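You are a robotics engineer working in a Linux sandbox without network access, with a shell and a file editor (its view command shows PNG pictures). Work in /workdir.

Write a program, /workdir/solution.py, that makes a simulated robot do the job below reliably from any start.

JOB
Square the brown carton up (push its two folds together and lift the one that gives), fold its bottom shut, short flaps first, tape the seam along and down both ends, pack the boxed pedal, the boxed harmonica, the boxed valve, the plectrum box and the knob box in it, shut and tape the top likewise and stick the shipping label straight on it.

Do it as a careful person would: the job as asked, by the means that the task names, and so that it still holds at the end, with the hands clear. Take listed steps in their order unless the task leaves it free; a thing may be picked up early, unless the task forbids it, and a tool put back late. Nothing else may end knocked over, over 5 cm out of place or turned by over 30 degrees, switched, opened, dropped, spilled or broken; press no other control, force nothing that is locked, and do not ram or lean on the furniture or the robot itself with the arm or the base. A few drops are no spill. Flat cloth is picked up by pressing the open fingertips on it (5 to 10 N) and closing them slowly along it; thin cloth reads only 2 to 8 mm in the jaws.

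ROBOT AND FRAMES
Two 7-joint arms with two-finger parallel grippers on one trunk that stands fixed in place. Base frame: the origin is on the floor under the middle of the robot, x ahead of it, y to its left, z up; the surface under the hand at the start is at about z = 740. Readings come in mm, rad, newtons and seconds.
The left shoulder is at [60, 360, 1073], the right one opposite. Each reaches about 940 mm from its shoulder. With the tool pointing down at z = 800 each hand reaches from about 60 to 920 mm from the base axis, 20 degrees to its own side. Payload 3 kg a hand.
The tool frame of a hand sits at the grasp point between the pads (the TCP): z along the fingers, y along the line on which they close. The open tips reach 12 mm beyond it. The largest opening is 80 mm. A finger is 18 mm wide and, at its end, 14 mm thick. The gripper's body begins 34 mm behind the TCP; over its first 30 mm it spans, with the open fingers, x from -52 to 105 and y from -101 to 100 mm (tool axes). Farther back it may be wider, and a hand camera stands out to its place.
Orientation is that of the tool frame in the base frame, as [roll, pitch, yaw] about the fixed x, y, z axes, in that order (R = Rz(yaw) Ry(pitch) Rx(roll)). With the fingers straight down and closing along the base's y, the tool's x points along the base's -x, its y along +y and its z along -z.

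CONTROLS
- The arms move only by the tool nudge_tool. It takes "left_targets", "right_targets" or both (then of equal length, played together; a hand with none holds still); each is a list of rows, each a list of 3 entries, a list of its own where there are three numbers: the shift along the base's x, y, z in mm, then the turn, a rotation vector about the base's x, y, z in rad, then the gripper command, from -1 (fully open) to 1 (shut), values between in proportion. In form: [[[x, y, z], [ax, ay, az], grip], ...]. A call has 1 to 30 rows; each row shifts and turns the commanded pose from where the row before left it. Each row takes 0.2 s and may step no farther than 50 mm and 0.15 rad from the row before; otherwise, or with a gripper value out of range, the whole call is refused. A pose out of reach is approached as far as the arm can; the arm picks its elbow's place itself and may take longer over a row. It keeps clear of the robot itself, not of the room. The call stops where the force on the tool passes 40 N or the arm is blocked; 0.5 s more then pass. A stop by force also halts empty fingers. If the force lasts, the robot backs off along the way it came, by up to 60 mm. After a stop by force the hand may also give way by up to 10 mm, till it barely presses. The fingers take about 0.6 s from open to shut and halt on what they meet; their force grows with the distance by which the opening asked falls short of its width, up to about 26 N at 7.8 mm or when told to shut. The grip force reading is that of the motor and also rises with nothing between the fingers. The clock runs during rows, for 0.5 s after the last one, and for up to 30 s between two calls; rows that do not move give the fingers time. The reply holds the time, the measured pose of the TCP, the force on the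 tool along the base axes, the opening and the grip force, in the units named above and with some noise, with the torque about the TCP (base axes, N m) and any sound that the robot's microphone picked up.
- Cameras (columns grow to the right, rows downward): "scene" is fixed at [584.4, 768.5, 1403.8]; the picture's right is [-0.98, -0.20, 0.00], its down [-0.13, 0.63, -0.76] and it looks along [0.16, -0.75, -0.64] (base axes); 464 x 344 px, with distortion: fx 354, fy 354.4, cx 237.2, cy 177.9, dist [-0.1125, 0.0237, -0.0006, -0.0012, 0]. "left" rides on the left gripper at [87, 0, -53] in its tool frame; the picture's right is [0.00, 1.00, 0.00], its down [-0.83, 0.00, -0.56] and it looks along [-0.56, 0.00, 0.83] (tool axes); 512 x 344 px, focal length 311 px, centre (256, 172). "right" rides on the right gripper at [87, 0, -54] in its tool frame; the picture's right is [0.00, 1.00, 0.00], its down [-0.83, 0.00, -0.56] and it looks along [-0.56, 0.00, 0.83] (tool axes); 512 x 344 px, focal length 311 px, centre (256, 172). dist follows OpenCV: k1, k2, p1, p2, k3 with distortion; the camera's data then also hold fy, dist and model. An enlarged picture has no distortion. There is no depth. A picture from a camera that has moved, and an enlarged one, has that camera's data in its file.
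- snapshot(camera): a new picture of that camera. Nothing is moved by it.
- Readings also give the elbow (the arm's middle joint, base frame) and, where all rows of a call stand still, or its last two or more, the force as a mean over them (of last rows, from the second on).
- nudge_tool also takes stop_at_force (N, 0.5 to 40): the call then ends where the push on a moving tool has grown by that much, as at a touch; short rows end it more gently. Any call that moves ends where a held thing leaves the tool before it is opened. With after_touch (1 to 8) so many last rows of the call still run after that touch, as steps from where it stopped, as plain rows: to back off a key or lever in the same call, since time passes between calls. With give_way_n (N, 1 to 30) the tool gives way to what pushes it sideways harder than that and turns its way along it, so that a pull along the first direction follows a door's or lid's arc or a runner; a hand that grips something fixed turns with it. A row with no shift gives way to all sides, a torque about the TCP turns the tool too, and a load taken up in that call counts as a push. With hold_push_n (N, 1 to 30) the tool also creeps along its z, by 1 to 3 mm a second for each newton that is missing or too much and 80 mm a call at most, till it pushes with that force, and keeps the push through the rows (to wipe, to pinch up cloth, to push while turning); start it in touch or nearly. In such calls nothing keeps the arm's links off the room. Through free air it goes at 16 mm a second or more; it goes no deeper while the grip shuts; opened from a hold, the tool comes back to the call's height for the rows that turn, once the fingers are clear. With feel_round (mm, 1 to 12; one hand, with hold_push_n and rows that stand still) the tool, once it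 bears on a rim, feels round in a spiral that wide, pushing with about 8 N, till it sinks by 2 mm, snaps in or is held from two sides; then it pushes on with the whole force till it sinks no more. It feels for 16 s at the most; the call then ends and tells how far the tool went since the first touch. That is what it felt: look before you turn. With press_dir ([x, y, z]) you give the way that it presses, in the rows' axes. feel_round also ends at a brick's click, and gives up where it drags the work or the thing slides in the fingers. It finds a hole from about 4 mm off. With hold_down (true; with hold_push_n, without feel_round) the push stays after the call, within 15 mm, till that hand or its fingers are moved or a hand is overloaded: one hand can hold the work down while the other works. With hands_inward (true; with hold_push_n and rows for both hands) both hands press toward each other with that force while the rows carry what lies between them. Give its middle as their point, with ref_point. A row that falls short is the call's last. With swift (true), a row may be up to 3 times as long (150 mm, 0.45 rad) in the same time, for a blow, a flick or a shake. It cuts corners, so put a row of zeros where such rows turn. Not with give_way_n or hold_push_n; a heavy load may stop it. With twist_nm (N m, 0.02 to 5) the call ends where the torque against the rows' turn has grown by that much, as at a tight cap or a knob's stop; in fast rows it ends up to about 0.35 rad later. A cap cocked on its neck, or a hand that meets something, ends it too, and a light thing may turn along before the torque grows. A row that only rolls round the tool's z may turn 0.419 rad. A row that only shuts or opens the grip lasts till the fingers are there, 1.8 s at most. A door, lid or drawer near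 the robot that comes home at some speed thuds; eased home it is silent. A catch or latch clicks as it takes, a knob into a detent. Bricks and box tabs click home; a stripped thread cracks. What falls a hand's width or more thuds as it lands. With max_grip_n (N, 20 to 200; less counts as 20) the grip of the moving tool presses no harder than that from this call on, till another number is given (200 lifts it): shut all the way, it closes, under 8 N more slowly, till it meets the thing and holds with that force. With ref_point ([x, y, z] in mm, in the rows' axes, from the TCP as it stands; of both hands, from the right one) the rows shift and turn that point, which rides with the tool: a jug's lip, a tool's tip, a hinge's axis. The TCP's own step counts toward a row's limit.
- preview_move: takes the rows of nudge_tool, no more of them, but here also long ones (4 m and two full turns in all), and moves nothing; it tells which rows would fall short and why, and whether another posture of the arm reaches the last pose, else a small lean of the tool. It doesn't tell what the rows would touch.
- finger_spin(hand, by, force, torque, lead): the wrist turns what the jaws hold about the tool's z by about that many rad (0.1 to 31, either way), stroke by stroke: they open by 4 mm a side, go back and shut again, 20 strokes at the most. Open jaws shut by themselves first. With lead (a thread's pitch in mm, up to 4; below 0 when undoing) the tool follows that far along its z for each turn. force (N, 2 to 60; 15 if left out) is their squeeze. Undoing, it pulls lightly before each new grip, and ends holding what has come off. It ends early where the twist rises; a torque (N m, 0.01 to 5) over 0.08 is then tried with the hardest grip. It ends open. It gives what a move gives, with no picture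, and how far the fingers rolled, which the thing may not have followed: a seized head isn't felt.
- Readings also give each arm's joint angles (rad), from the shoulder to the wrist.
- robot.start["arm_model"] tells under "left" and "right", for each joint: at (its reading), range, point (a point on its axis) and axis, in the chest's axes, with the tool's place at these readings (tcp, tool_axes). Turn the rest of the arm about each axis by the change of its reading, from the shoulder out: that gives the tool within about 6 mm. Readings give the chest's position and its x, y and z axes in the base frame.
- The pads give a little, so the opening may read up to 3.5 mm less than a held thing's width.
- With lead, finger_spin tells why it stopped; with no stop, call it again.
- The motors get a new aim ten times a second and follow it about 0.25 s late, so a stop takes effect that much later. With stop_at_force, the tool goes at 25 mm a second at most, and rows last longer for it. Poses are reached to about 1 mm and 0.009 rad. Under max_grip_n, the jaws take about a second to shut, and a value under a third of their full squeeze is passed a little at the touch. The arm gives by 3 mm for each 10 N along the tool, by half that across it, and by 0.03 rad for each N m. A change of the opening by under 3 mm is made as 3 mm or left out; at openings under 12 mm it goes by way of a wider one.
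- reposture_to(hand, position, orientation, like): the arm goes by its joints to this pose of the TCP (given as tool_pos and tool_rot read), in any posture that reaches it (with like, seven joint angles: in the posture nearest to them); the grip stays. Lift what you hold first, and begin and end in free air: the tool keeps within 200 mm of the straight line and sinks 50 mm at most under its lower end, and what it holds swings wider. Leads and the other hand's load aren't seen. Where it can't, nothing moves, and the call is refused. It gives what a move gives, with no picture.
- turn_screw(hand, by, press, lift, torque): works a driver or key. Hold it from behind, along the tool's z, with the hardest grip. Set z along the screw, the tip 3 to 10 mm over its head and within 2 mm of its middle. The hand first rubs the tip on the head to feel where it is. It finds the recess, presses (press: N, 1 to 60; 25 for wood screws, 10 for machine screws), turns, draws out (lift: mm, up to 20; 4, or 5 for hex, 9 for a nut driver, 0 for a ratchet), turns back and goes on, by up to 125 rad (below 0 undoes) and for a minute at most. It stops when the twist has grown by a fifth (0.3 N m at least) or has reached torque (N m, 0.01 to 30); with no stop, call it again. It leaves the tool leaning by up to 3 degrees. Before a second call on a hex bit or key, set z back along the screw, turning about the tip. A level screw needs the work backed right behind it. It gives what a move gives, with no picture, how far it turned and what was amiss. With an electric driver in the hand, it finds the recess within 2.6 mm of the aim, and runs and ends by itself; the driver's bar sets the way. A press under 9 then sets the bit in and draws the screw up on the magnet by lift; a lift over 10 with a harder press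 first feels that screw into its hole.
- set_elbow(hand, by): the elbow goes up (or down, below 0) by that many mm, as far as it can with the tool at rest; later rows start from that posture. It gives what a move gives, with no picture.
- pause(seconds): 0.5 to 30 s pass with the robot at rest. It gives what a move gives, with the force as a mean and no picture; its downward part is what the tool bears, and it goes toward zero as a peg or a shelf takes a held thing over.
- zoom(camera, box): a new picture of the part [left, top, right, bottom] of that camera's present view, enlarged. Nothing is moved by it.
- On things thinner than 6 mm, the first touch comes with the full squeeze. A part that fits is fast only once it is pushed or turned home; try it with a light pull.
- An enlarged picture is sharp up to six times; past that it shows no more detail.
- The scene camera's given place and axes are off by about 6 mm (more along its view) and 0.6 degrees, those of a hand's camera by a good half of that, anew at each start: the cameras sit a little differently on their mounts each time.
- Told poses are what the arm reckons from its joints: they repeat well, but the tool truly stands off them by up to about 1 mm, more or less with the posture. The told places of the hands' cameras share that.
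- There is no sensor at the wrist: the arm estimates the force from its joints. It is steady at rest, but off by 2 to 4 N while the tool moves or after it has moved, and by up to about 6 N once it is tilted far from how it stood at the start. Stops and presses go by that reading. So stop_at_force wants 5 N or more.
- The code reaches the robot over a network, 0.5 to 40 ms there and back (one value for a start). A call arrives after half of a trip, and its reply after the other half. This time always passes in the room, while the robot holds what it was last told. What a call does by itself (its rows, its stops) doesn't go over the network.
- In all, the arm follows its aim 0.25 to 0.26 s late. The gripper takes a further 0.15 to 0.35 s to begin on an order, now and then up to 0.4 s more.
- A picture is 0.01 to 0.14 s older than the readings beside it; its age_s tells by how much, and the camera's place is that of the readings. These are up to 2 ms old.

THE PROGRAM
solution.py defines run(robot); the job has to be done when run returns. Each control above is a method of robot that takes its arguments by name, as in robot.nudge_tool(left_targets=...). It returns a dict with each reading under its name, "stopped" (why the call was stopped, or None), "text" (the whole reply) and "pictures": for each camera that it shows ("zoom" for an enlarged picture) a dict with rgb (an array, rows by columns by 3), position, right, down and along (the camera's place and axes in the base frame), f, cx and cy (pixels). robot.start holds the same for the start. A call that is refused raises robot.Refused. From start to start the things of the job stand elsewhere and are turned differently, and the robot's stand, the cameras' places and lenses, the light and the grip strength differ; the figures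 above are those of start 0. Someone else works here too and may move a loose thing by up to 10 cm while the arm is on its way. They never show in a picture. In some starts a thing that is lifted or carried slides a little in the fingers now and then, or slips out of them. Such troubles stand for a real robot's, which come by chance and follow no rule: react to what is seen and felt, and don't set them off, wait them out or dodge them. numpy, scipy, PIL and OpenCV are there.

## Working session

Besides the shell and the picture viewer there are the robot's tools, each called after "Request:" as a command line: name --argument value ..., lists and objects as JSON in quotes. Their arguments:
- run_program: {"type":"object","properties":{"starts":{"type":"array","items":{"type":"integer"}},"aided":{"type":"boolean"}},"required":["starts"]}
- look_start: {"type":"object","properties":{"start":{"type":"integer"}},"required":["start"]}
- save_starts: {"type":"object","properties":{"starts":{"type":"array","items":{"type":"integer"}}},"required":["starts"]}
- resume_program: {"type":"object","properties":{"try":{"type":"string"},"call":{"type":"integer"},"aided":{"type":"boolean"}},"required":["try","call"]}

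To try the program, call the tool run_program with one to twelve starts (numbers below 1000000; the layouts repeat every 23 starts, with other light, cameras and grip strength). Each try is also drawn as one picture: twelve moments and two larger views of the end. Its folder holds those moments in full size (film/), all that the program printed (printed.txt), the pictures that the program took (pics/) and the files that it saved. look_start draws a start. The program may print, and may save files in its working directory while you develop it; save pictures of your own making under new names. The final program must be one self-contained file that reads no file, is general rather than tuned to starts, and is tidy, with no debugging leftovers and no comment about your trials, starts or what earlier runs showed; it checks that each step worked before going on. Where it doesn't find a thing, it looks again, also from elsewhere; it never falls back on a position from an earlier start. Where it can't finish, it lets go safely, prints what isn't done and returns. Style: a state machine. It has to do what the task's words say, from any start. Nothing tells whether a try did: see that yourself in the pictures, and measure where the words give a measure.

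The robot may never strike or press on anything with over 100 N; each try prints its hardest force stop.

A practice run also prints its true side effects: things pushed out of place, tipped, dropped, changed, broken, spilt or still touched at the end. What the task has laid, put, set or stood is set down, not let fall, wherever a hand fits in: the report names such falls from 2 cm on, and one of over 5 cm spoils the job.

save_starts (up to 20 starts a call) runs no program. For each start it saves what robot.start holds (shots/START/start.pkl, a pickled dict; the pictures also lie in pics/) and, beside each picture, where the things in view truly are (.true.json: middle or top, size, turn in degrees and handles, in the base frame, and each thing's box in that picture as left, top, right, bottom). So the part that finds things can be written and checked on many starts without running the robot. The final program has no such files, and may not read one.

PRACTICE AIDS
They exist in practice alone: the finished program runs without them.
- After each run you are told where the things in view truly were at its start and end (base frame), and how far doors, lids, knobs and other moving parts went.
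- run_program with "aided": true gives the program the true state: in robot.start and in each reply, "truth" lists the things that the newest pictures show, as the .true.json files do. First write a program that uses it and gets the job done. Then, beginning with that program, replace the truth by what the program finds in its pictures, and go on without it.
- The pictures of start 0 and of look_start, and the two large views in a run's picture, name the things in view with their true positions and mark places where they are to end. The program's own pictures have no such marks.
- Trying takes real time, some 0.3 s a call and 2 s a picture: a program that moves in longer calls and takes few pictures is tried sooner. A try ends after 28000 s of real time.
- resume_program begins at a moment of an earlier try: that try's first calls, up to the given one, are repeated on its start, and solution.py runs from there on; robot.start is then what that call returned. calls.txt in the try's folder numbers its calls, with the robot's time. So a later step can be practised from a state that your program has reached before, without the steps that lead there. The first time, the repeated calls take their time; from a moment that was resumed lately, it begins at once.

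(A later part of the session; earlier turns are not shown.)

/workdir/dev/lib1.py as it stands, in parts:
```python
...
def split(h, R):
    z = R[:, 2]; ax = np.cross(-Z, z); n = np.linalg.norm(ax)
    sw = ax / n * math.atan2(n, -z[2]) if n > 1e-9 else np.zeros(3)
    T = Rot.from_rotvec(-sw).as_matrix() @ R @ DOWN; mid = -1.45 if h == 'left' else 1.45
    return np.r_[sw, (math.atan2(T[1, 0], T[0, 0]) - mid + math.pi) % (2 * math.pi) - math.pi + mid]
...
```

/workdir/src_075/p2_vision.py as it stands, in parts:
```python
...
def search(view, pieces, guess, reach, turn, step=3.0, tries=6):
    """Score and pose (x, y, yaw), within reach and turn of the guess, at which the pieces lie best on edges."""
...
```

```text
truly, parts that move: brown carton back bottom flap turns from 90 (shut) to 0 (open) degrees: 0 at the start, -93.5 to 90.3 on the way, 90 at the end; brown carton back wall turns from 90 (shut) to 0 (open) degrees: 178 at the start, 45 to 178 on the way, 89 at the end; brown carton front bottom flap turns from 90 (shut) to 0 (open) degrees: 0 at the start, -93.6 to 90.3 on the way, 90 at the end; brown carton back top flap turns from 90 (shut) to 0 (open) degrees: 0 at the start, -92.9 to 90.4 on the way, 90.3 at the end; brown carton left bottom flap turns from 90 (shut) to 0 (open) degrees: 0 at the start, 0 to 147.7 on the way, 89.7 at the end; brown carton left wall turns from 90 (shut) to 0 (open) degrees: 2 at the start, 2 to 135 on the way, 91 at the end; kitchen scale tare button slides from 0 (shut) to 2 (open) mm: -0 at the start, -0 to -0 on the way, -0 at the end; brown carton front top flap turns from 90 (shut) to 0 (open) degrees: 0 at the start, -93.6 to 90.4 on the way, 90.2 at the end
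tape: the held thing left the tool (made)
pick: the boxed harmonica has been moved
stow: stopped in row 6 (left hand): the held thing left the tool; the commanded pose is now the measured one
stow: stopped in row 4 (left hand): the held thing left the tool; the commanded pose is now the measured one
stow: the held thing left the tool (made)
stow: stopped in row 4 (left hand): the held thing left the tool; the commanded pose is now the measured one
stow: the held thing left the tool (made)
The carton is packed, taped and labelled.

start 57: the program ran to its end; ended at 1747 s after 825 calls; force stops 0; side effects: order harp was dropped, not set down; boxed harmonica was let fall 16 cm into its place; picture: runs/075_start57/film.png
truly, at the start (base frame, mm): brown carton middle [740.0, 96.0, 742.0], turned -90.0 degrees; boxed pedal middle [858.0, 344.0, 764.0], turned -91.0 degrees; brown carton inside top [695.0, 96.0, 818.0], turned -90.0 degrees; boxed harmonica middle [778.0, 345.0, 757.0], turned -91.0 degrees; boxed valve middle [708.0, 346.0, 759.0], turned -91.0 degrees; plectrum box middle [639.0, 389.0, 756.0], turned -91.0 degrees; knob box middle [638.0, 305.0, 758.0], turned -91.0 degrees; shipping label middle [745.0, -424.0, 815.0], turned -92.0 degrees; brown carton back bottom flap middle [650.0, -54.0, 751.0], turned to 0.0 degrees (shut 90.0, open 0.0); brown carton left bottom flap middle [655.0, 131.0, 748.0], turned to 0.0 degrees (shut 90.0, open 0.0); brown carton back wall middle [739.0, -54.0, 751.0], turned to 178.0 degrees (shut 90.0, open 0.0); goods board middle [748.0, 346.0, 744.0], turned -91.0 degrees; red tape gun middle [748.0, -232.0, 769.0], turned 0.0 degrees; brown carton front bottom flap middle [651.0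, 96.0, 742.0], turned to 0.0 degrees (shut 90.0, open 0.0); brown carton left wall middle [740.0, 131.0, 748.0], turned to 2.0 degrees (shut 90.0, open 0.0); brown carton back top flap middle [828.0, -55.0, 751.0], turned to 0.0 degrees (shut 90.0, open 0.0)
truly, at the end (base frame, mm): brown carton middle [656.0, -92.0, 792.0], turned 173.0 degrees; shipping label middle [685.0, 11.0, 845.0], turned -101.0 degrees; cress seedling middle [550.0, -620.0, 913.0], turned 80.0 degrees; moisture meter middle [219.0, -618.0, 873.0], turned 170.0 degrees; label feeder middle [772.0, -425.0, 777.0], turned -92.0 degrees; goods board middle [748.0, 346.0, 744.0], turned -91.0 degrees; heated propagator warmth selector middle [750.0, -721.0, 894.0], turned to 0.0 degrees (shut 0.0, open 150.0); kitchen scale tare button middle [844.0, 645.0, 899.0], slid to -0.0 (shut 0.0, open 2.0)
truly, parts that move: brown carton back bottom flap turns from 90 (shut) to 0 (open) degrees: 0 at the start, -93.1 to 90.3 on the way, 90 at the end; brown carton left bottom flap turns from 90 (shut) to 0 (open) degrees: 0 at the start, -0.2 to 146.5 on the way, 89.7 at the end; brown carton back wall turns from 90 (shut) to 0 (open) degrees: 178 at the start, 45 to 178 on the way, 89 at the end; brown carton front bottom flap turns from 90 (shut) to 0 (open) degrees: 0 at the start, -94 to 90.3 on the way, 90 at the end; brown carton left wall turns from 90 (shut) to 0 (open) degrees: 2 at the start, 2 to 135 on the way, 91 at the end; brown carton back top flap turns from 90 (shut) to 0 (open) degrees: 0 at the start, -92.8 to 90.4 on the way, 90.3 at the end; kitchen scale tare button slides from 0 (shut) to 2 (open) mm: -0 at the start, -0 to -0 on the way, -0 at the end; brown carton front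 top flap turns from 90 (shut) to 0 (open) degrees: 0 at the start, -93.2 to 90.4 on the way, 90.2 at the end
tape: the held thing left the tool (made)
stow: the held thing left the tool (made)
stow: the held thing left the tool (made)
The carton is packed, taped and labelled.

start 60: the program ran to its end; ended at 1811 s after 861 calls; force stops 0; side effects: order pedal was dropped, not set down; order harp was dropped, not set down; order valve was dropped, not set down; boxed pedal was let fall 14 cm into its place; boxed harmonica was let fall 8 cm into its place; boxed valve was let fall 9 cm into its place; picture: runs/075_start60/film.png
truly, at the start (base frame, mm): brown carton middle [700.0, 70.0, 742.0], turned -90.0 degrees; boxed pedal middle [655.0, 336.0, 764.0], turned 86.0 degrees; brown carton inside top [655.0, 70.0, 818.0], turned -90.0 degrees; boxed harmonica middle [735.0, 329.0, 757.0], turned 86.0 degrees; boxed valve middle [805.0, 324.0, 759.0], turned 86.0 degrees; plectrum box middle [871.0, 276.0, 756.0], turned 86.0 degrees; knob box middle [878.0, 360.0, 758.0], turned 86.0 degrees; shipping label middle [724.0, -450.0, 815.0], turned -90.0 degrees; brown carton back bottom flap middle [611.0, -80.0, 751.0], turned to 0.0 degrees (shut 90.0, open 0.0); brown carton back wall middle [700.0, -80.0, 751.0], turned to 178.0 degrees (shut 90.0, open 0.0); brown carton front bottom flap middle [611.0, 70.0, 742.0], turned to 0.0 degrees (shut 90.0, open 0.0); brown carton left bottom flap middle [615.0, 105.0, 748.0], turned to 0.0 degrees (shut 90.0, open 0.0); brown carton back top flap middle [789.0, -80.0, 751.0], turned to 0.0 degrees (shut 90.0, open 0.0); red tape gun middle [720.0, -290.0, 769.0], turned 0.0 degrees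; brown carton left wall middle [700.0, 105.0, 748.0], turned to 2.0 degrees (shut 90.0, open 0.0); brown carton front top flap middle [789.0, 70.0, 742.0], turned to 0.0 degrees (shut 90.0, open 0.0)
truly, at the end (base frame, mm): brown carton middle [642.0, -105.0, 793.0], turned 172.0 degrees; shipping label middle [724.0, -450.0, 815.0], turned -90.0 degrees; cress seedling middle [500.0, -670.0, 913.0], turned 80.0 degrees; kitchen scale tare button middle [794.0, 595.0, 899.0], slid to -0.0 (shut 0.0, open 2.0); label feeder middle [750.0, -450.0, 777.0], turned -90.0 degrees; red tape gun middle [705.0, -283.0, 769.0], turned -1.0 degrees; moisture meter middle [169.0, -668.0, 873.0], turned 170.0 degrees; brown carton front top flap middle [646.0, -78.0, 871.0], turned to 43.8 degrees (shut 90.0, open 0.0); goods board middle [765.0, 329.0, 744.0], turned 86.0 degrees; heated propagator warmth selector middle [700.0, -771.0, 894.0], turned to 0.0 degrees (shut 0.0, open 150.0)
truly, parts that move: brown carton back bottom flap turns from 90 (shut) to 0 (open) degrees: 0 at the start, -93.8 to 90.4 on the way, 89.9 at the end; brown carton back wall turns from 90 (shut) to 0 (open) degrees: 178 at the start, 45 to 178 on the way, 88.9 at the end; brown carton front bottom flap turns from 90 (shut) to 0 (open) degrees: 0 at the start, -93.9 to 90.4 on the way, 90 at the end; brown carton left bottom flap turns from 90 (shut) to 0 (open) degrees: 0 at the start, 0 to 148.8 on the way, 89.7 at the end; brown carton back top flap turns from 90 (shut) to 0 (open) degrees: 0 at the start, -92.7 to 83.1 on the way, 44.6 at the end; brown carton left wall turns from 90 (shut) to 0 (open) degrees: 2 at the start, 2 to 135 on the way, 91.1 at the end; brown carton front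 top flap turns from 90 (shut) to 0 (open) degrees: 0 at the start, -94.4 to 82.8 on the way, 43.8 at the end; kitchen scale tare button slides from 0 (shut) to 2 (open) mm: -0 at the start, -0 to -0 on the way, -0 at the end
tape: the held thing left the tool (made)
stow: the held thing left the tool (made)
stow: the held thing left the tool (made)
pick: the knob box has been moved
tape: the long flaps do not come down level
tape: the long flaps do not come down level
tape: the long flaps do not come down level
tape: the long flaps do not come down level
Not done: tape the top, stick the label on

start 61: the program ran to its end; ended at 1985 s after 934 calls; force stops 0; side effects: order pedal was dropped, not set down; boxed pedal was let fall 17 cm into its place; picture: runs/075_start61/film.png
truly, at the start (base frame, mm): brown carton middle [689.0, 53.0, 742.0], turned -102.0 degrees; boxed pedal middle [814.0, 290.0, 764.0], turned -91.0 degrees; brown carton inside top [645.0, 62.0, 818.0], turned -102.0 degrees; boxed harmonica middle [734.0, 292.0, 757.0], turned -91.0 degrees; boxed valve middle [664.0, 294.0, 759.0], turned -91.0 degrees; plectrum box middle [595.0, 337.0, 756.0], turned -91.0 degrees; knob box middle [593.0, 253.0, 758.0], turned -91.0 degrees; shipping label middle [762.0, -440.0, 815.0], turned -95.0 degrees; brown carton back bottom flap middle [571.0, -76.0, 751.0], turned to 0.0 degrees (shut 90.0, open 0.0); brown carton back wall middle [658.0, -94.0, 751.0], turned to 178.0 degrees (shut 90.0, open 0.0); red tape gun middle [690.0, -287.0, 769.0], turned -2.0 degrees; brown carton back top flap middle [745.0, -112.0, 751.0], turned to 0.0 degrees (shut 90.0, open 0.0); brown carton front bottom flap middle [602.0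, 71.0, 742.0], turned to 0.0 degrees (shut 90.0, open 0.0); brown carton left bottom flap middle [613.0, 104.0, 748.0], turned to 0.0 degrees (shut 90.0, open 0.0); brown carton left wall middle [696.0, 87.0, 748.0], turned to 2.0 degrees (shut 90.0, open 0.0); brown carton front top flap middle [776.0, 34.0, 742.0], turned to 0.0 degrees (shut 90.0, open 0.0)
truly, at the end (base frame, mm): brown carton middle [648.0, -94.0, 792.0], turned 173.0 degrees; shipping label middle [660.0, 15.0, 845.0], turned -96.0 degrees; cress seedling middle [500.0, -670.0, 913.0], turned 80.0 degrees; red tape gun middle [688.0, -283.0, 769.0], turned -2.0 degrees; goods board middle [704.0, 293.0, 744.0], turned -91.0 degrees; moisture meter middle [169.0, -668.0, 873.0], turned 170.0 degrees; label feeder middle [788.0, -442.0, 777.0], turned -95.0 degrees; heated propagator warmth selector middle [700.0, -771.0, 894.0], turned to 0.0 degrees (shut 0.0, open 150.0)
truly, parts that move: brown carton back bottom flap turns from 90 (shut) to 0 (open) degrees: 0 at the start, -93.1 to 90.3 on the way, 90 at the end; brown carton back wall turns from 90 (shut) to 0 (open) degrees: 178 at the start, 45 to 178 on the way, 88.7 at the end; brown carton back top flap turns from 90 (shut) to 0 (open) degrees: 0 at the start, -93.6 to 90.3 on the way, 90.3 at the end; brown carton front bottom flap turns from 90 (shut) to 0 (open) degrees: 0 at the start, -94.6 to 90.3 on the way, 90 at the end; brown carton left bottom flap turns from 90 (shut) to 0 (open) degrees: 0 at the start, -0.1 to 149.6 on the way, 89.7 at the end; brown carton left wall turns from 90 (shut) to 0 (open) degrees: 2 at the start, 2 to 135 on the way, 91.3 at the end; brown carton front top flap turns from 90 (shut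) to 0 (open) degrees: 0 at the start, -94.9 to 90.3 on the way, 90.2 at the end; heated propagator warmth selector turns from 0 (shut) to 150 (open) degrees: 0 at the start, 0 to 0 on the way, 0 at the end
tape: the held thing left the tool (made)
stow: the held thing left the tool (made)
stow: the held thing left the tool (made)
tape: stopped in row 5 (right hand): the held thing left the tool; the commanded pose is now the measured one
The carton is packed, taped and labelled.

start 63: the program ran to its end; ended at 1767 s after 853 calls; force stops 0; side effects: order harp was dropped, not set down; boxed harmonica was let fall 15 cm into its place; picture: runs/075_start63/film.png
truly, at the start (base frame, mm): brown carton middle [700.0, 20.0, 742.0], turned -90.0 degrees; boxed pedal middle [824.0, 274.0, 764.0], turned -89.0 degrees; brown carton inside top [655.0, 20.0, 818.0], turned -90.0 degrees; boxed harmonica middle [744.0, 273.0, 757.0], turned -89.0 degrees; boxed valve middle [674.0, 273.0, 759.0], turned -89.0 degrees; plectrum box middle [604.0, 314.0, 756.0], turned -89.0 degrees; knob box middle [604.0, 230.0, 758.0], turned -89.0 degrees; shipping label middle [724.0, -500.0, 815.0], turned -90.0 degrees; goods board middle [714.0, 273.0, 744.0], turned -89.0 degrees; brown carton back bottom flap middle [611.0, -130.0, 751.0], turned to 0.0 degrees (shut 90.0, open 0.0); brown carton back wall middle [700.0, -130.0, 751.0], turned to 178.0 degrees (shut 90.0, open 0.0); brown carton right wall middle [700.0, -165.0, 744.0], turned to 2.0 degrees (shut 90.0, open 0.0); brown carton back top flap middle [789.0, -130.0, 751.0], turned to 0.0 degrees (shut 90.0, open 0.0); brown carton front bottom flap middle [611.0, 20.0, 742.0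], turned to 0.0 degrees (shut 90.0, open 0.0); brown carton left bottom flap middle [615.0, 55.0, 748.0], turned to 0.0 degrees (shut 90.0, open 0.0); red tape gun middle [720.0, -340.0, 769.0], turned 0.0 degrees
truly, at the end (base frame, mm): brown carton middle [657.0, -100.0, 792.0], turned 172.0 degrees; shipping label middle [670.0, 13.0, 845.0], turned -98.0 degrees; red tape gun middle [707.0, -332.0, 769.0], turned -1.0 degrees; label feeder middle [750.0, -500.0, 777.0], turned -90.0 degrees
truly, parts that move: brown carton back bottom flap turns from 90 (shut) to 0 (open) degrees: 0 at the start, -92.8 to 90.4 on the way, 90 at the end; brown carton back wall turns from 90 (shut) to 0 (open) degrees: 178 at the start, 45 to 178 on the way, 88.8 at the end; brown carton right wall turns from 90 (shut) to 0 (open) degrees: 2 at the start, 2 to 135 on the way, 91.2 at the end; brown carton back top flap turns from 90 (shut) to 0 (open) degrees: 0 at the start, -93.1 to 90.3 on the way, 90.3 at the end; brown carton front bottom flap turns from 90 (shut) to 0 (open) degrees: 0 at the start, -94.5 to 90.3 on the way, 90 at the end; brown carton left bottom flap turns from 90 (shut) to 0 (open) degrees: 0 at the start, -0.2 to 148.4 on the way, 89.7 at the end; brown carton left wall turns from 90 (shut) to 0 (open) degrees: 2 at the start, 2 to 135 on the way, 91.2 at the end; brown carton left top flap turns from 90 (shut) to 0 (open) degrees: 0 at the start, -69.8 to 145.3 on the way, 89.9 at the end
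tape: the held thing left the tool (made)
pick: the boxed harmonica has been moved
stow: the held thing left the tool (made)
stow: the held thing left the tool (made)
The carton is packed, taped and labelled.

start 69: the program ran to its end; ended at 2209 s after 1055 calls; force stops 0; side effects: order gun is still touched; order valve was dropped, not set down; boxed valve was let fall 11 cm into its place; picture: runs/075_start69/film.png
truly, at the start (base frame, mm): brown carton middle [740.0, 44.0, 742.0], turned -88.0 degrees; boxed pedal middle [875.0, 295.0, 764.0], turned -90.0 degrees; brown carton inside top [695.0, 42.0, 818.0], turned -88.0 degrees; boxed harmonica middle [795.0, 295.0, 757.0], turned -90.0 degrees; boxed valve middle [725.0, 295.0, 759.0], turned -90.0 degrees; plectrum box middle [655.0, 337.0, 756.0], turned -90.0 degrees; knob box middle [655.0, 253.0, 758.0], turned -90.0 degrees; shipping label middle [774.0, -450.0, 815.0], turned -90.0 degrees; brown carton back bottom flap middle [657.0, -109.0, 751.0], turned to 0.0 degrees (shut 90.0, open 0.0); brown carton back wall middle [745.0, -106.0, 751.0], turned to 178.0 degrees (shut 90.0, open 0.0); red tape gun middle [770.0, -290.0, 769.0], turned 0.0 degrees; brown carton front bottom flap middle [651.0, 40.0, 742.0], turned to 0.0 degrees (shut 90.0, open 0.0); brown carton back top flap middle [834.0, -103.0, 751.0], turned to 0.0 degrees (shut 90.0, open 0.0); brown carton left bottom flap middle [654.0, 76.0, 748.0], turned to 0.0 degrees (shut 90.0, open 0.0); brown carton left wall middle [739.0, 79.0, 748.0], turned to 2.0 degrees (shut 90.0, open 0.0); label feeder middle [800.0, -450.0, 777.0], turned -90.0 degrees
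truly, at the end (base frame, mm): brown carton middle [657.0, -92.0, 792.0], turned 174.0 degrees; shipping label middle [774.0, -450.0, 815.0], turned -90.0 degrees; red tape gun middle [759.0, -286.0, 769.0], turned 1.0 degrees; label feeder middle [800.0, -450.0, 777.0], turned -90.0 degrees; brown carton front top flap middle [661.0, -55.0, 843.0], turned to 90.3 degrees (shut 90.0, open 0.0); brown carton left top flap middle [740.0, -24.0, 839.0], turned to 90.8 degrees (shut 90.0, open 0.0); brown carton right top flap middle [593.0, -9.0, 839.0], turned to 90.6 degrees (shut 90.0, open 0.0); brown carton back top flap middle [672.0, 22.0, 843.0], turned to 90.4 degrees (shut 90.0, open 0.0); brown carton right wall middle [555.0, -4.0, 792.0], turned to 90.8 degrees (shut 90.0, open 0.0); brown carton back wall middle [676.0, 60.0, 792.0], turned to 89.2 degrees (shut 90.0, open 0.0); kitchen scale tare button middle [844.0, 595.0, 899.0], slid to -0.0 (shut 0.0, open 2.0); cress seedling middle [550.0, -670.0, 913.0], turned 80.0 degrees; teal band t-shirt middle [1163.0, -371.0, 772.0], its own corners (two of the hem, then the upper outer ends) [[1084.0, -375.0, 741.0], [1156.0, -367.0, 741.0], [1212.0, -469.0, 741.0], [1108.0, -294.0, 741.0]], the middle of its top edge [1247.0, -393.0, 745.0], 21% lying open; goods board middle [765.0, 295.0, 744.0], turned -90.0 degrees
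truly, parts that move: brown carton back bottom flap turns from 90 (shut) to 0 (open) degrees: 0 at the start, -93.7 to 90.4 on the way, 90 at the end; brown carton back wall turns from 90 (shut) to 0 (open) degrees: 178 at the start, 45 to 178 on the way, 89.2 at the end; brown carton front bottom flap turns from 90 (shut) to 0 (open) degrees: 0 at the start, -95.1 to 90.4 on the way, 90 at the end; brown carton back top flap turns from 90 (shut) to 0 (open) degrees: 0 at the start, -93.7 to 90.4 on the way, 90.4 at the end; brown carton left bottom flap turns from 90 (shut) to 0 (open) degrees: 0 at the start, 0 to 151.4 on the way, 89.7 at the end; brown carton left wall turns from 90 (shut) to 0 (open) degrees: 2 at the start, 2 to 135 on the way, 90.8 at the end; kitchen scale tare button slides from 0 (shut) to 2 (open) mm: -0 at the start, -0 to -0 on the way, -0 at the end; brown carton left top flap turns from 90 (shut) to 0 (open) degrees: 0 at the start, -71.1 to 146.7 on the way, 90.8 at the end
tape: the held thing left the tool (made)
stow: the held thing left the tool (made)
stow: the held thing left the tool (made)
stopped for development
```

```bash
cd /workdir; for s in 45 49 51 52 54 57 60 61 63 69; do echo == $s; grep -E "DROP|ROOM|SETBACK|see goods|\] .* (stow|topple_gun|drag_gun|lay_gun)" runs/075_start$s/log.txt | grep -vE "made\)" | awk '/DROP/{n=4} n>0||/ROOM|SETBACK|_gun/{print; n--}' | cut -c1-125; done
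```

```text
== 45
DROP gun tape row 9 651,-257,908 o 0.0
     see goods boxed pedal 825,296,762,-90,0.3  #427 x2
[436] 998s stow
DROP crowd stow row 7 792,295,826 o 0.0
     see goods boxed pedal 794,297,763,-90,4.6 err 3.1,-1.3,-0.9,0.3,4.6  #451 x2
[460] 1039s stow
     see goods boxed pedal 670,-8.7,760,83,0.2  #472 x2
DROP over knob box stow row 17 668,14,955 o 0.0
     see goods knob box 677,15,814,82,1.7 err 2.0,-0.4,-3.3,0.4,-10 BAD #610 x2
[616] 1300s stow
     see goods knob box 670,13,816,83,0.2  #627 x2
== 49
DROP gun tape row 17 694,-230,978 o 0.0
     see goods boxed pedal 826,294,762,90,0.1  #438 x2
[447] 1032s stow
DROP crowd stow row 7 796,294,826 o 0.0
     see goods boxed pedal 800,294,758,90,5.0 err 2.7,-1.8,-6.0,-0.3,5.0  #462 x2
[471] 1074s stow
     see goods boxed pedal 670,-8.4,760,83,0.4  #482 x2
DROP over boxed harmonica stow row 20 665,-9.4,955 o 0.0
     see goods boxed harmonica 667,-9.7,789,83,0.6  #518 x2
[524] 1170s stow
     see goods boxed harmonica 688,-10,789,83,0.2  #535 x2
== 51
DROP gun tape row 12 661,-245,942 o 0.0
     see goods boxed pedal 835,298,764,-88,0.1  #429 x2
[438] 1000s stow
     see goods boxed pedal 661,-8.5,764,84,1.5  #449 x2
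DROP crowd stow row 7 725,294,812 o 0.0
     see goods boxed harmonica 724,292,753,-89,6.6 err 0.2,-1.7,-3.8,-0.5,6.6 BAD #485 x2
[494] 1097s stow
     see goods boxed harmonica 678,-8.8,793,84,1.3 err -1.5,0.2,3.0,0.0,1.3  #506 x2
DROP over plectrum box stow row 21 655,-6.0,955 o 0.0
     see goods plectrum box 655,-6.9,817,84,1.2  #578 x2
[584] 1250s stow
     see goods plectrum box 656,-29,819,84,0.8 err -0.6,-0.6,3.8,0.3,0.8  #595 x2
SETBACK [820] press_label: the label is not to be seen on the carton
SETBACK [852] press_label: the label is not to be seen on the carton
SETBACK [883] press_label: the label is not to be seen on the carton
SETBACK [898] take_label: stopped in row 1 (right hand): the force on the tool passed its limit at 40 N (the readings are fro
SETBACK [906] press_label: the label is not to be seen on the carton
== 52
DROP gun tape row 11 659,-284,930 o 0.0
     see goods boxed pedal 644,252,762,89,0.6  #418 x2
[427] 1019s stow
DROP crowd stow row 7 674,250,826 o 0.0
     see goods boxed pedal 675,252,762,89,3.2 err -0.4,0.4,-1.9,-0.1,3.2  #442 x2
[451] 1062s stow
     see goods boxed pedal 660,-18,762,84,0.4  #462 x2
DROP over boxed valve stow row 19 657,-16,956 o 0.0
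     see goods boxed valve 565,-13,758,85,0.3  #531 x2
     see goods plectrum box 862,206,758,89,0.3  #543 x2
[552] 1238s stow
== 54
DROP gun tape row 13 672,-240,949 o 0.0
     see goods boxed pedal 831,284,761,89,0.4 err 1.5,0.1,-2.5,0.7,0.4  #415 x2
[424] 996s stow
     see goods boxed pedal 669,-6.6,759,83,0.3 err 1.1,-0.6,-3.3,0.5,0.3  #435 x2
SETBACK [453] pick: the boxed harmonica has been moved
SETBACK [475] stow: stopped in row 6 (left hand): the held thing left the tool; the commanded pose is now the measured one
SETBACK [497] stow: stopped in row 4 (left hand): the held thing left the tool; the commanded pose is now the measured one
DROP crowd stow row 7 652,288,822 o 0.0
     see goods boxed valve 656,286,740,89,6.7 err 3.7,-1.7,-19,0.3,6.7 BAD #565 x2
[574] 1246s stow
     see goods boxed valve 658,-1.0,791,83,0.6  #589 x2
SETBACK [612] stow: stopped in row 4 (left hand): the held thing left the tool; the commanded pose is now the measured one
DROP over knob box stow row 17 667,17,955 o 0.0
     see goods knob box 668,19,815,83,0.7  #684 x2
[690] 1440s stow
     see goods knob box 673,17,815,84,0.3  #701 x2
== 57
DROP gun tape row 8 696,-230,895 o 0.0
     see goods boxed pedal 858,344,761,90,0.1 err 0.4,-0.1,-3.0,0.5,0.1  #411 x2
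[420] 971s stow
     see goods boxed pedal 661,-5.4,758,84,0.3 err 0.5,-0.4,-3.5,0.9,0.3  #432 x2
DROP over boxed harmonica stow row 21 667,18,955 o 0.0
     see goods boxed harmonica 666,0.7,785,83,2.1 err -0.1,-3.3,-6.0,0.8,2.1  #468 x2
[474] 1068s stow
     see goods boxed harmonica 679,-4.9,785,83,0.7 err 0.4,-0.9,-4.9,-0.5,0.7  #485 x2
DROP crowd stow row 7 683,346,821 o 0.0
     see goods boxed valve 684,346,746,90,0.5 err 1.4,0.1,-13,-0.5,0.5 BAD #521 x4
[536] 1168s stow
     see goods boxed valve 646,-3.2,791,84,0.3  #551 x2
== 60
DROP gun tape row 8 664,-267,894 o 0.0
     see goods boxed pedal 656,334,761,86,0.4 err 1.0,-2.3,-3.1,-0.4,0.4  #429 x2
[438] 998s stow
DROP crowd stow row 7 684,332,826 o 0.0
     see goods boxed pedal 685,331,760,86,0.3 err 0.9,-2.4,-3.6,-0.3,0.3  #453 x4
[468] 1047s stow
DROP over boxed pedal stow row 17 665,64,955 o 0.0
     see goods boxed pedal 675,23,792,-16,0.3 err 0.1,-2.8,-1.1,75,0.3 BAD #483 x2
     see goods boxed harmonica 746,327,753,87,0.2 err 0.4,-2.1,-3.8,0.3,0.2  #495 x2
[504] 1108s stow
SETBACK [600] pick: the knob box has been moved
SETBACK [695] tape: the long flaps do not come down level
SETBACK [737] tape: the long flaps do not come down level
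SETBACK [780] tape: the long flaps do not come down level
SETBACK [839] tape: the long flaps do not come down level
== 61
DROP gun tape row 15 676,-238,967 o 0.0
[259] 610s drag_gun
[282] 657s lay_gun
     see goods boxed pedal 814,289,761,89,0.5 err -0.4,-0.8,-2.6,-0.0,0.5  #482 x2
DROP over boxed pedal stow row 20 659,-12,955 o 0.0
     see goods boxed pedal 659,-12,761,84,0.5  #506 x2
[512] 1189s stow
     see goods boxed pedal 662,-11,762,84,0.8  #522 x2
DROP crowd stow row 7 637,294,821 o 0.0
     see goods boxed valve 638,294,754,89,0.1 err -0.2,-1.4,-5.2,-0.1,0.1  #591 x4
[606] 1344s stow
     see goods boxed valve 647,-9.2,795,84,1.2 err -0.7,-1.2,2.5,1.0,1.2  #621 x2
SETBACK [750] tape: stopped in row 5 (right hand): the held thing left the tool; the commanded pose is now the measured one
== 63
DROP gun tape row 15 684,-257,967 o 0.0
     see goods boxed pedal 824,273,763,-89,0.6  #445 x2
[454] 1018s stow
     see goods boxed pedal 670,-18,763,83,1.4  #466 x2
SETBACK [484] pick: the boxed harmonica has been moved
DROP crowd stow row 7 717,244,812 o 0.0
     see goods boxed harmonica 717,245,757,-86,0.5  #519 x2
[528] 1140s stow
DROP over boxed harmonica stow row 18 667,-18,956 o 0.0
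     see goods boxed harmonica 667,-18,792,84,2.2  #543 x2
[549] 1180s stow
     see goods boxed harmonica 689,-20,791,83,0.7  #560 x2
== 69
DROP gun tape row 16 706,-231,972 o 25.8
     see goods boxed pedal 875,295,761,90,0.5 err -0.1,-0.2,-2.6,-0.4,0.5  #458 x2
[467] 1062s stow
DROP crowd stow row 7 846,294,824 o 0.0
     see goods boxed pedal 848,296,765,89,7.2 err -1.2,1.1,0.7,-0.8,7.2 BAD #482 x2
     ROOM torque -0.5,1.5,1.5 across 10.0,-0.1,0.9 short 0.0,-1.8,8.2
     see goods boxed pedal 863,294,762,88,0.3  #505 x2
DROP over boxed valve stow row 17 676,62,955 o 0.0
     see goods boxed valve 673,-24,814,-86,0.1  #595 x2
[601] 1287s stow
     see goods boxed valve 643,-6.2,793,84,0.7  #615 x2
```

```bash
cd /workdir; for s in 41 43; do echo == $s; grep -vE "see carton" runs/075_start$s/log.txt | sed -n '/DROP/,$p' | cut -c1-150 | head -40; done
```

```text
== 41
DROP gun tape row 17 694,-231,977 o 22.1
SETBACK [222] tape: the held thing left the tool (made)
[226] 565s return_gun
[234] 583s check_tape
[240] 591s tidy_gun
     see gun  824,-275,1.5  #244 x1
[257] 627s tidy_gun
     see gun  763,-277,0.1  #260 x1
[260] 632s take_gun
     see gun  763,-277,0.2  #271 x1
[279] 670s tape
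SETBACK [333] tape: the roller does not meet the carton
[338] 779s return_gun
[346] 800s check_tape
[364] 832s tidy_gun
     see gun  868,-277,-0.1  #368 x1
[381] 880s tidy_gun
     see gun  773,-276,0.4  #384 x1
[397] 910s tidy_gun
     see gun  763,-276,-0.1  #400 x1
[400] 915s take_gun
     see gun  763,-276,-0.1  #417 x1
[425] 970s tape
SETBACK [459] tape: the right hand did not get to its aim
[463] 1048s return_gun
[471] 1070s check_tape
     see tape_cover  0.8,0.0,1.0  #480 x2
[483] 1089s tidy_gun
     see gun  766,-275,-0.0  #488 x1
[488] 1100s take_gun
     see gun  766,-275,0.0  #499 x1
[507] 1137s tape
SETBACK [542] tape: the right hand did not get to its aim
[545] 1214s return_gun
[553] 1235s check_tape
     see tape_cover  0.8,0.0,1.0  #562 x2
[565] 1253s tidy_gun
     see gun  768,-274,-0.3  #570 x1
== 43
DROP gun tape row 12 674,-270,942 o 0.0
SETBACK [206] tape: the held thing left the tool (made)
[211] 524s check_tape
[223] 543s tidy_gun
     see gun  FAIL true 720,-88,5.0 BAD #227 x3
[233] 562s rescue_gun
     see fallen_gun  722,-108,769 x 9.9,1.0,0.4 z 0.4,-0.2,-10.0 bbox 686,-101,766 true 686,-102,767 yaw 5 tilt 176  #244 x3
[250] 591s drag_gun
[257] 614s rescue_gun
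     see fallen_gun  760,-244,769 x 9.0,4.3,0.2 z 0.3,-0.3,-10.0 bbox 724,-249,766 true 724,-250,767 yaw 26 tilt 176  #269 x3
[275] 645s lay_gun
[287] 699s tidy_gun
     see gun  758,-320,-7.4  #290 x1
[290] 704s take_gun
     see gun  758,-319,-7.3  #302 x1
[310] 744s tape
SETBACK [325] tape: the right hand did not get to its aim
[329] 785s return_gun
SETBACK [331] return_gun: the right hand did not get to its aim
[331] 788s return_gun
SETBACK [333] return_gun: the right hand did not get to its aim
[333] 790s return_gun
SETBACK [335] return_gun: the right hand did not get to its aim
[335] 792s return_gun
SETBACK [337] return_gun: the right hand did not get to its aim
[337] 795s return_gun
```

```bash
cd /workdir; awk '$1>=308 && $1<=333' runs/075_start43/trace.txt | cut -c1-175; echo; awk '$1>=279 && $1<=333' runs/075_start41/trace.txt | sed 's/q\[[^]]*\]//g' | cut -c1-100 | awk 'NR<=34 && (NR<7 || NR>13)'
```

```text
308 741s grasp_gun:520 nud r[ 676 -336  770] F[-1  0  0] o27.8 g0 q[ 0.04  0.66 -0.03  2.11 -0.31  0.08  0.46] 
309 742s grasp_gun:521 nud r[ 689 -337  769] F[-2 -1  0] o27.8 g0 q[ 0.02  0.68 -0.01  2.06 -0.3   0.1   0.44] 
310 744s grasp_gun:522 nud r[ 689 -337  769] F[-1 -1  0] o22.0 g30 q[ 0.02  0.68 -0.02  2.06 -0.3   0.1   0.44] 
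311 748s tape:601 nud l[603   5 993] F[ 0 -1 -2] o80.0 g0 q[-0.02  0.4   0.69  1.88 -0.53  0.87  1.13] 
312 752s tape:603 nud l[603   4 932] F[ 0  0 12] o58.9 g0 q[ 0.03  0.49  0.62  1.91 -0.62  0.77  1.2 ] 
313 754s tape:605 nud l[603   2 932] F[-5 -1 23] o58.9 g0 q[ 0.04  0.49  0.62  1.9  -0.62  0.77  1.2 ] 
314 761s tape:609 nud r[ 806   44 1023] F[ 1  1 -6] o22.0 g30 q[0.04 1.24 0.7  0.7  0.66 1.18 1.27] 
315 762s feel:588 nud r[ 795   42 1022] F[ 0  0 -8] o22.0 g30 q[-0.02  1.17  0.71  0.87  0.69  1.13  1.22] 
316 764s feel:589 nud r[ 796   42 1023] F[ 1  0 -7] o22.0 g30 q[-0.02  1.16  0.71  0.86  0.69  1.13  1.22] 
317 765s feel:592 nud r[ 788   41 1024] F[ 1  0 -5] o22.0 g30 q[-0.04  1.13  0.72  0.93  0.7   1.11  1.19] 
318 766s feel:592 nud r[ 786   40 1024] F[ 3  0 -6] o22.0 g30 q[-0.05  1.12  0.73  0.96  0.71  1.1   1.18] 
319 767s feel:592 nud r[ 785   40 1024] F[ 4  0 -8] o22.0 g30 q[-0.06  1.11  0.73  0.98  0.72  1.09  1.17] 
320 768s feel:592 nud r[ 783   39 1024] F[ 5  1 -8] o22.0 g30 q[-0.07  1.1   0.73  1.    0.72  1.08  1.15] 
321 769s feel:592 nud r[ 782   39 1024] F[ 6  1 -7] o22.0 g30 q[-0.08  1.09  0.74  1.03  0.73  1.07  1.14] 
322 770s feel:592 nud r[ 781   38 1025] F[ 8  1 -8] o22.0 g30 q[-0.08  1.08  0.74  1.05  0.73  1.06  1.13] 
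323 774s tape:611 nud r[ 775   39 1095] F[ 4  2 -4] o22.6 g30 q[-0.09  0.98  0.75  1.05  0.74  1.09  1.22] 
324 776s tape:612 nud r[ 799   43 1108] F[ 0  0 -6] o22.0 g30 q[0.12 1.25 0.7  0.44 0.61 1.35 1.52] 
325 778s tape:612 pau l[604   2 932] F[-3 -1 23] o59.2 g0 q[ 0.04  0.49  0.61  1.9  -0.62  0.77  1.2 ] r[ 799   43 1108] F[ 0  0 -6] o22.0 g31 q[0.12 1.25 0.7  0.44 0.61 1.35 
326 779s back_off:145 nud l[601   5 993] F[ 1 -2 -1] o60.0 g0 q[ 0.    0.38  0.66  1.89 -0.51  0.86  1.12] 
327 780s back_off:145 pau l[601   4 993] F[ 1 -2 -2] o60.0 g0 q[ 0.    0.38  0.66  1.89 -0.51  0.86  1.12] r[ 800   43 1107] F[-1  0 -7] o22.0 g30 q[0.11 1.25 0.71 0.45 0.6  1
328 783s recover:151 nud l[ 500  421 1080] F[-1  0 -1] o80.0 g0 q[-0.46 -0.33  0.3   2.39  0.11  1.08 -0.23] 
329 785s recover:151 rep l[ 500  420 1080] F[-1  0 -2] o80.0 g0 q[-0.05 -0.32 -0.08  2.39 -0.03  1.07 -0.11] r[ 799   43 1108] F[ 0 -1 -6] o22.0 g30 q[0.12 1.25 0.7  0.44 0.61
330 786s return_gun:651 nud r[ 798   42 1132] F[ 0  0 -7] o22.0 g30 q[0.05 1.27 1.   0.48 0.31 1.31 1.59] 
331 788s return_gun:651 pau l[ 500  420 1080] F[-1 -1 -3] o80.0 g0 q[-0.05 -0.32 -0.08  2.39 -0.03  1.06 -0.11] r[ 798   43 1132] F[ 1  0 -6] o22.0 g30 q[0.05 1.27 1.   0.48 0
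332 788s return_gun:651 nud r[ 796   42 1143] F[ 1  0 -6] o22.0 g30 q[0.07 1.27 1.   0.44 0.31 1.33 1.61] 
333 790s return_gun:651 pau l[ 500  420 1080] F[-1 -1 -3] o80.0 g0 q[-0.05 -0.32 -0.08  2.39 -0.03  1.06 -0.11] r[ 796   42 1143] F[ 1  0 -7] o22.0 g30 q[0.06 1.26 1.   0.46 0

279 670s grasp_gun:522 nud r[ 698 -305  771] F[-1  1  0] o21.9 g42  
280 673s tape:601 nud l[602 -12 994] F[-1  2  2] o80.0 g0  
281 677s tape:603 nud l[602 -12 933] F[-2  2 13] o59.2 g0  
282 679s tape:605 nud l[602 -14 933] F[-8  3 22] o59.2 g0  
283 685s tape:609 nud r[ 808  -34 1025] F[-3 -1 -2] o21.9 g42  
284 686s feel:588 nud r[ 798  -32 1025] F[-2  0 -3] o21.9 g42  
292 695s feel:592 nud r[ 776  -31 1024] F[-1  1  3] o21.9 g42  
293 696s feel:592 nud r[ 775  -30 1024] F[1 1 3] o21.9 g42  
294 697s feel:592 nud r[ 773  -30 1024] F[2 1 3] o21.9 g42  
295 698s feel:592 nud r[ 772  -31 1024] F[4 1 1] o21.9 g42  
296 699s feel:592 nud r[ 770  -30 1024] F[6 1 1] o21.9 g42  
297 700s feel:592 nud r[ 768  -31 1024] F[6 1 1] o22.1 g42  
298 704s tape:611 nud r[ 762  -30 1092] F[ 0 -1 -5] o22.2 g42  
299 708s tape:612 nud r[ 798  -34 1120] F[ 3 -1 -6] o22.6 g42  
300 709s feel:588 nud r[ 798  -34 1117] F[ 2 -1 -4] o22.6 g42  
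301 710s feel:589 nud r[ 798  -34 1117] F[ 2 -1 -4] o22.6 g42  
302 711s feel:592 nud r[ 796  -33 1113] F[ 3 -1 -5] o23.4 g42  
303 714s tape:615 nud r[ 729  -25 1115] F[ 7 -2 -6] o27.5 g42  
304 716s tape:618 set l[602 -14 933] F[-6  2 23] o59.5 g0  r[ 729  -25 1115] F[ 7 -1 -6] o27.5 g42  
305 717s tape:620 nud l[603 -11 966] F[-2  2  0] o60.0 g0  
306 719s tape:620 pau l[603 -11 966] F[-2  2  0] o60.2 g0  r[ 726  -24 1114] F[-1 -1 -5] o21.9 g42  
307 724s tape:621 nud l[687  41 938] F[-2  2  7] o0.0 g32  
308 725s tape:623 nud l[688  41 934] F[-4  2 21] o0.0 g32  
309 732s tape:624 nud r[ 554   -5 1098] F[ 6 -2  0] o25.3 g42  
310 738s tape:624 nud r[ 402   15 1028] F[-2  0 -5] o23.8 g42  
311 744s tape:626 nud r[355  20 983] F[-2 -2 -6] o23.8 g42  
312 744s feel:588 nud r[358  19 983] F[-4 -1 -6] o23.8 g42  
```

```bash
cd /workdir; sed -n '/take_label/,$p' runs/075_start51/log.txt | cut -c1-130 | head -12; grep -E "take_label|stick_label" runs/075_start51/trace.txt | sed 's/q\[[^]]*\]//g' | cut -c1-110 | head -24; echo; grep -E "take_label|stick_label" runs/075_start49/trace.txt | sed 's/q\[[^]]*\]//g' | cut -c1-110 | tail -14
```

```text
[788] 1678s take_label
     see carton  662,-17,-6.8,90,90,90,90,0.5  #793 x2
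     see label  743,-443,-20  #800 x1
     see label_lies_at  0.0  #806 x1
[806] 1714s stick_label
[814] 1736s press_label
     see stuck_label  FAIL true 511,-379,-90 BAD #817 x2
SETBACK [820] press_label: the label is not to be seen on the carton
[821] 1747s take_label
     see carton  661,-18,-7.0,90,90,90,90,0.4  #824 x2
     see label  758,-470,-19 err 92,-93,-16 BAD #831 x1
     see label_lies_at  0.0  #837 x1
797 1696s take_label:919 nud l[ 500  419 1080] F[ 0 -2  1] o80.0 g0  
798 1700s take_label:920 nud r[ 697 -361 1004] F[0 1 1] o80.0 g0  
799 1701s take_label:920 nud r[ 697 -362 1004] F[1 1 0] o80.0 g0  
801 1704s take_label:923 nud r[ 659 -410  838] F[0 2 1] o65.9 g0  
802 1706s take_label:924 nud r[ 707 -427  837] F[-2  2  1] o65.9 g0  
803 1708s take_label:925 nud r[ 707 -426  838] F[ 0  2 -1] o0.3 g20  
804 1713s take_label:926 nud r[ 687 -420  967] F[-1  2  0] o0.3 g20  
805 1714s take_label:927 nud r[ 687 -420  967] F[0 2 0] o0.3 g20  
807 1716s stick_label:938 rep l[ 500  419 1080] F[-1  0  1] o80.0 g0  r[ 592 -120 1020] F[1 2 0] o0.3 g20  
808 1718s stick_label:939 nud r[610  29 987] F[0 1 0] o0.3 g20  
809 1720s stick_label:940 nud r[648  24 943] F[0 2 0] o0.3 g20  
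810 1726s stick_label:941 nud r[630  27 871] F[0 1 1] o0.3 g20  
811 1728s stick_label:942 nud r[630  27 874] F[0 2 0] o14.4 g0  
812 1730s stick_label:943 nud r[601  31 893] F[0 2 0] o14.4 g0  
813 1732s stick_label:944 nud r[556  36 945] F[0 3 0] o14.4 g0  
814 1736s stick_label:945 nud r[ 501 -419 1081] F[0 1 2] o80.0 g0  
828 1761s take_label:919 nud l[ 500  418 1080] F[-1  0  1] o80.0 g0  
829 1765s take_label:920 nud r[ 696 -363 1004] F[1 3 0] o80.0 g0  
830 1766s take_label:920 nud r[ 696 -363 1004] F[0 3 0] o80.0 g0  
832 1770s take_label:923 nud r[ 674 -438  838] F[0 3 1] o65.9 g0  
833 1772s take_label:924 nud r[ 721 -454  838] F[-1  2  1] o65.9 g0  
834 1774s take_label:925 nud r[ 718 -452  836] F[-8  4  0] o11.5 g20  
835 1779s take_label:926 nud r[ 702 -448  967] F[ 1  2 -1] o0.6 g20  
836 1780s take_label:927 nud r[ 702 -448  967] F[ 1  2 -1] o0.6 g20  

789 1696s take_label:920 nud r[ 641 -359 1003] F[-1 -2  1] o80.0 g0  
791 1700s take_label:923 nud r[ 600 -417  837] F[-1 -1  1] o65.8 g0  
792 1702s take_label:924 nud r[ 650 -429  837] F[-1 -1  2] o65.8 g0  
793 1704s take_label:925 nud r[ 652 -429  842] F[ 3 -2  9] o0.8 g31  
794 1709s take_label:926 nud r[ 630 -423  966] F[ 0 -2  0] o0.1 g31  
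795 1710s take_label:927 nud r[ 630 -423  966] F[-1 -2  0] o0.1 g31  
797 1713s stick_label:938 rep l[ 499  419 1081] F[1 0 2] o80.0 g0  r[ 601 -122 1020] F[-2 -2  1] o0.1 g31  
798 1715s stick_label:939 nud r[617  28 988] F[ 0 -2  1] o0.1 g31  
799 1718s stick_label:940 nud r[656  25 944] F[ 0 -2  0] o0.1 g30  
800 1724s stick_label:941 nud r[638  26 880] F[-4 -6 18] o0.4 g31  
801 1725s stick_label:942 nud r[637  26 874] F[-2  0  1] o13.7 g0  
802 1728s stick_label:943 nud r[609  29 892] F[ 0 -2  0] o13.5 g0  
803 1730s stick_label:944 nud r[564  35 944] F[ 0 -2  0] o13.5 g0  
804 1733s stick_label:945 nud r[ 500 -418 1081] F[-1  1  0] o79.6 g0  
```

```bash
cd /workdir; cat > dev/t9.py <<'E'
import glob,re,sys
for run in sorted(sum((glob.glob('runs/%s_*'%b) for b in sys.argv[1:]),[])):
    L=open(run+'/trace.txt').read().split('\n'); seg=[]
    def P(l):
        m=re.search(r' r\[([^]]*)\] F\[([^]]*)\] o([\d.]+) g(\d+)',l); return m and ([int(x) for x in m[1].split()],[int(x) for x in m[2].split()],float(m[3]),int(m[4]))
    i=0
    while i<len(L):
        if ' grasp_gun:' in L[i] and i+1<len(L) and ' tape:' in L[i+1]:
            j=i+1; feels=[]; cur=[]; mx=0
            while j<len(L) and (' tape:' in L[j] or ' feel:' in L[j]):
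                p=P(L[j])
                if p: mx=max(mx,p[2])
                if ' feel:' in L[j]: cur.append(p)
                elif cur: feels.append(cur); cur=[]
                j+=1
            if cur: feels.append(cur)
            g=P(L[i])
            if feels: print(run[5:],L[i].split()[0],'o%.1f g%d'%g[2:],'|'.join('n%d do%.1f'%(len(f)-2,f[-1][2]-g[2]) for f in feels),'max %.1f'%mx)
            i=j
        else: i+=1
E
python3 dev/t9.py 071 072 075 | sort -t g -k2 | awk '{print}' | cut -c1-90
```

```text
075_start51 690 o22.1 g20 n7 do0.3|n10 do0.0|n9 do0.0 max 25.9
075_start51 269 o22.1 g20 n8 do0.3|n10 do0.0|n9 do0.0 max 23.0
071_start28 581 o22.0 g21 n5 do0.0|n10 do0.0|n11 do0.0 max 22.8
071_start28 191 o22.0 g21 n6 do0.4|n10 do0.0|n10 do0.0 max 22.8
075_start69 960 o22.0 g22 n4 do0.0|n11 do0.0|n8 do0.0 max 22.6
075_start69 841 o22.0 g22 n6 do0.2|n10 do0.0|n12 do0.0 max 22.8
075_start69 741 o22.0 g22 n6 do0.4|n10 do0.0|n12 do0.2 max 23.0
075_start69 295 o22.0 g22 n7 do0.4|n10 do0.0|n11 do0.4 max 23.0
075_start54 761 o22.0 g22 n7 do0.4|n9 do0.0|n9 do0.0 max 23.0
075_start54 256 o22.0 g22 n7 do0.5|n9 do0.0|n8 do0.0 max 23.0
075_start45 268 o22.0 g25 n5 do0.2|n10 do-0.2|n8 do0.0 max 22.8
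072_start65 680 o22.0 g25 n7 do0.2|n11 do-0.1|n7 do0.0 max 22.6
072_start65 192 o22.0 g25 n7 do0.4|n10 do-0.1|n8 do0.0 max 22.8
075_start45 690 o22.0 g25 n7 do0.4|n11 do-0.2|n7 do0.0 max 22.6
072_start48 214 o22.0 g25 n9 do0.7|n10 do0.0|n7 do0.0 max 37.8
075_start61 800 o22.0 g26 n7 do0.3|n9 do0.0|n13 do0.0 max 22.9
075_start61 321 o22.0 g26 n7 do0.6|n9 do0.0|n12 do0.0 max 22.9
072_start62 236 o22.0 g26 n8 do0.5|n10 do0.0|n7 do0.0 max 38.0
075_start60 272 o21.8 g29 n6 do0.4|n11 do0.0|n7 do0.0 max 22.6
071_start26 242 o21.9 g29 n8 do0.6|n11 do0.0|n8 do0.0 max 24.0
072_start55 204 o21.8 g30 n4 do0.4|n10 do0.0|n10 do0.0 max 22.6
071_start38 217 o21.8 g30 n5 do0.4|n10 do0.0|n10 do0.0 max 22.6
072_start58 214 o21.8 g30 n5 do0.4|n10 do0.0|n9 do0.0 max 22.6
075_start43 310 o22.0 g30 n6 do0.0 max 22.6
071_start38 595 o21.8 g30 n6 do0.4|n10 do0.0|n10 do0.0 max 22.2
071_start27 618 o21.8 g30 n6 do0.4|n10 do0.0|n10 do0.0 max 22.6
071_start25 220 o22.0 g30 n6 do0.4|n11 do0.0|n6 do0.0 max 22.4
072_start58 595 o21.8 g30 n6 do0.4|n11 do0.0|n7 do0.0 max 22.6
072_start53 318 o21.8 g30 n6 do0.5|n8 do0.0|n14 do0.2 max 22.5
075_start49 279 o21.9 g30 n7 do0.4|n10 do0.0|n7 do0.0 max 22.6
072_start67 253 o22.0 g30 n7 do0.4|n11 do0.0|n8 do0.0 max 22.8
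071_start25 587 o22.0 g30 n8 do0.4|n10 do0.0|n10 do0.0 max 22.8
072_start47 192 o21.9 g30 n9 do0.6|n10 do0.0|n8 do0.0 max 38.7
071_start27 215 o22.0 g31 n6 do0.2|n9 do-0.2|n12 do-0.2 max 22.6
075_start49 698 o21.9 g31 n9 do0.4|n11 do0.0|n8 do0.0 max 22.8
071_start32 575 o22.0 g32 n7 do0.0|n11 do0.0|n7 do0.0 max 22.7
071_start32 191 o22.0 g32 n8 do0.4|n11 do0.0|n7 do0.0 max 22.7
072_start59 295 o21.8 g33 n7 do0.5|n10 do0.0|n11 do0.0 max 37.9
072_start46 272 o21.8 g33 n7 do0.6|n11 do0.0|n9 do0.0 max 22.4
071_start30 258 o22.0 g34 n7 do0.0|n11 do0.0|n7 do0.0 max 22.4
075_start57 677 o21.9 g36 n6 do0.1|n11 do0.0|n11 do0.0 max 22.6
075_start57 248 o21.9 g36 n9 do0.5|n10 do0.0|n10 do0.0 max 22.8
071_start36 611 o22.0 g38 n6 do0.0|n11 do0.0|n6 do0.0 max 22.3
075_start52 259 o21.8 g38 n6 do0.4|n11 do0.0|n8 do0.0 max 22.6
075_start52 657 o21.8 g38 n7 do0.4|n12 do0.0|n7 do0.0 max 22.6
071_start36 223 o22.0 g38 n8 do0.3|n10 do0.0|n10 do0.0 max 22.6
075_start63 722 o21.9 g39 n8 do0.2|n10 do0.0|n8 do0.0 max 22.5
075_start63 283 o21.9 g39 n8 do0.4|n11 do0.0|n7 do0.0 max 22.7
071_start40 208 o21.8 g40 n13 do0.0 max 21.8
071_start40 296 o21.8 g40 n6 do0.0|n10 do0.0|n9 do0.0 max 22.2
071_start40 667 o21.8 g40 n7 do0.2|n11 do0.0|n7 do0.0 max 22.3
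075_start41 425 o21.9 g41 n5 do0.0|n10 do0.0 max 22.2
075_start41 279 o21.9 g42 n12 do0.2|n1 do1.5|n20 do1.9 max 27.5
075_start41 507 o21.9 g42 n7 do0.2|n10 do0.0 max 22.6
072_start56 317 o21.9 g44 n12 do0.0|n1 do1.3|n20 do1.7 max 27.4
071_start34 199 o21.8 g44 n7 do0.0|n11 do0.0|n6 do0.0 max 22.2
071_start34 587 o21.8 g44 n8 do0.0|n11 do0.0|n9 do0.0 max 22.2
071_start37 214 o22.0 g45 n10 do0.2|n11 do0.0|n8 do0.0 max 22.4
071_start37 631 o22.0 g45 n7 do0.0|n11 do0.0|n6 do0.0 max 22.4
```

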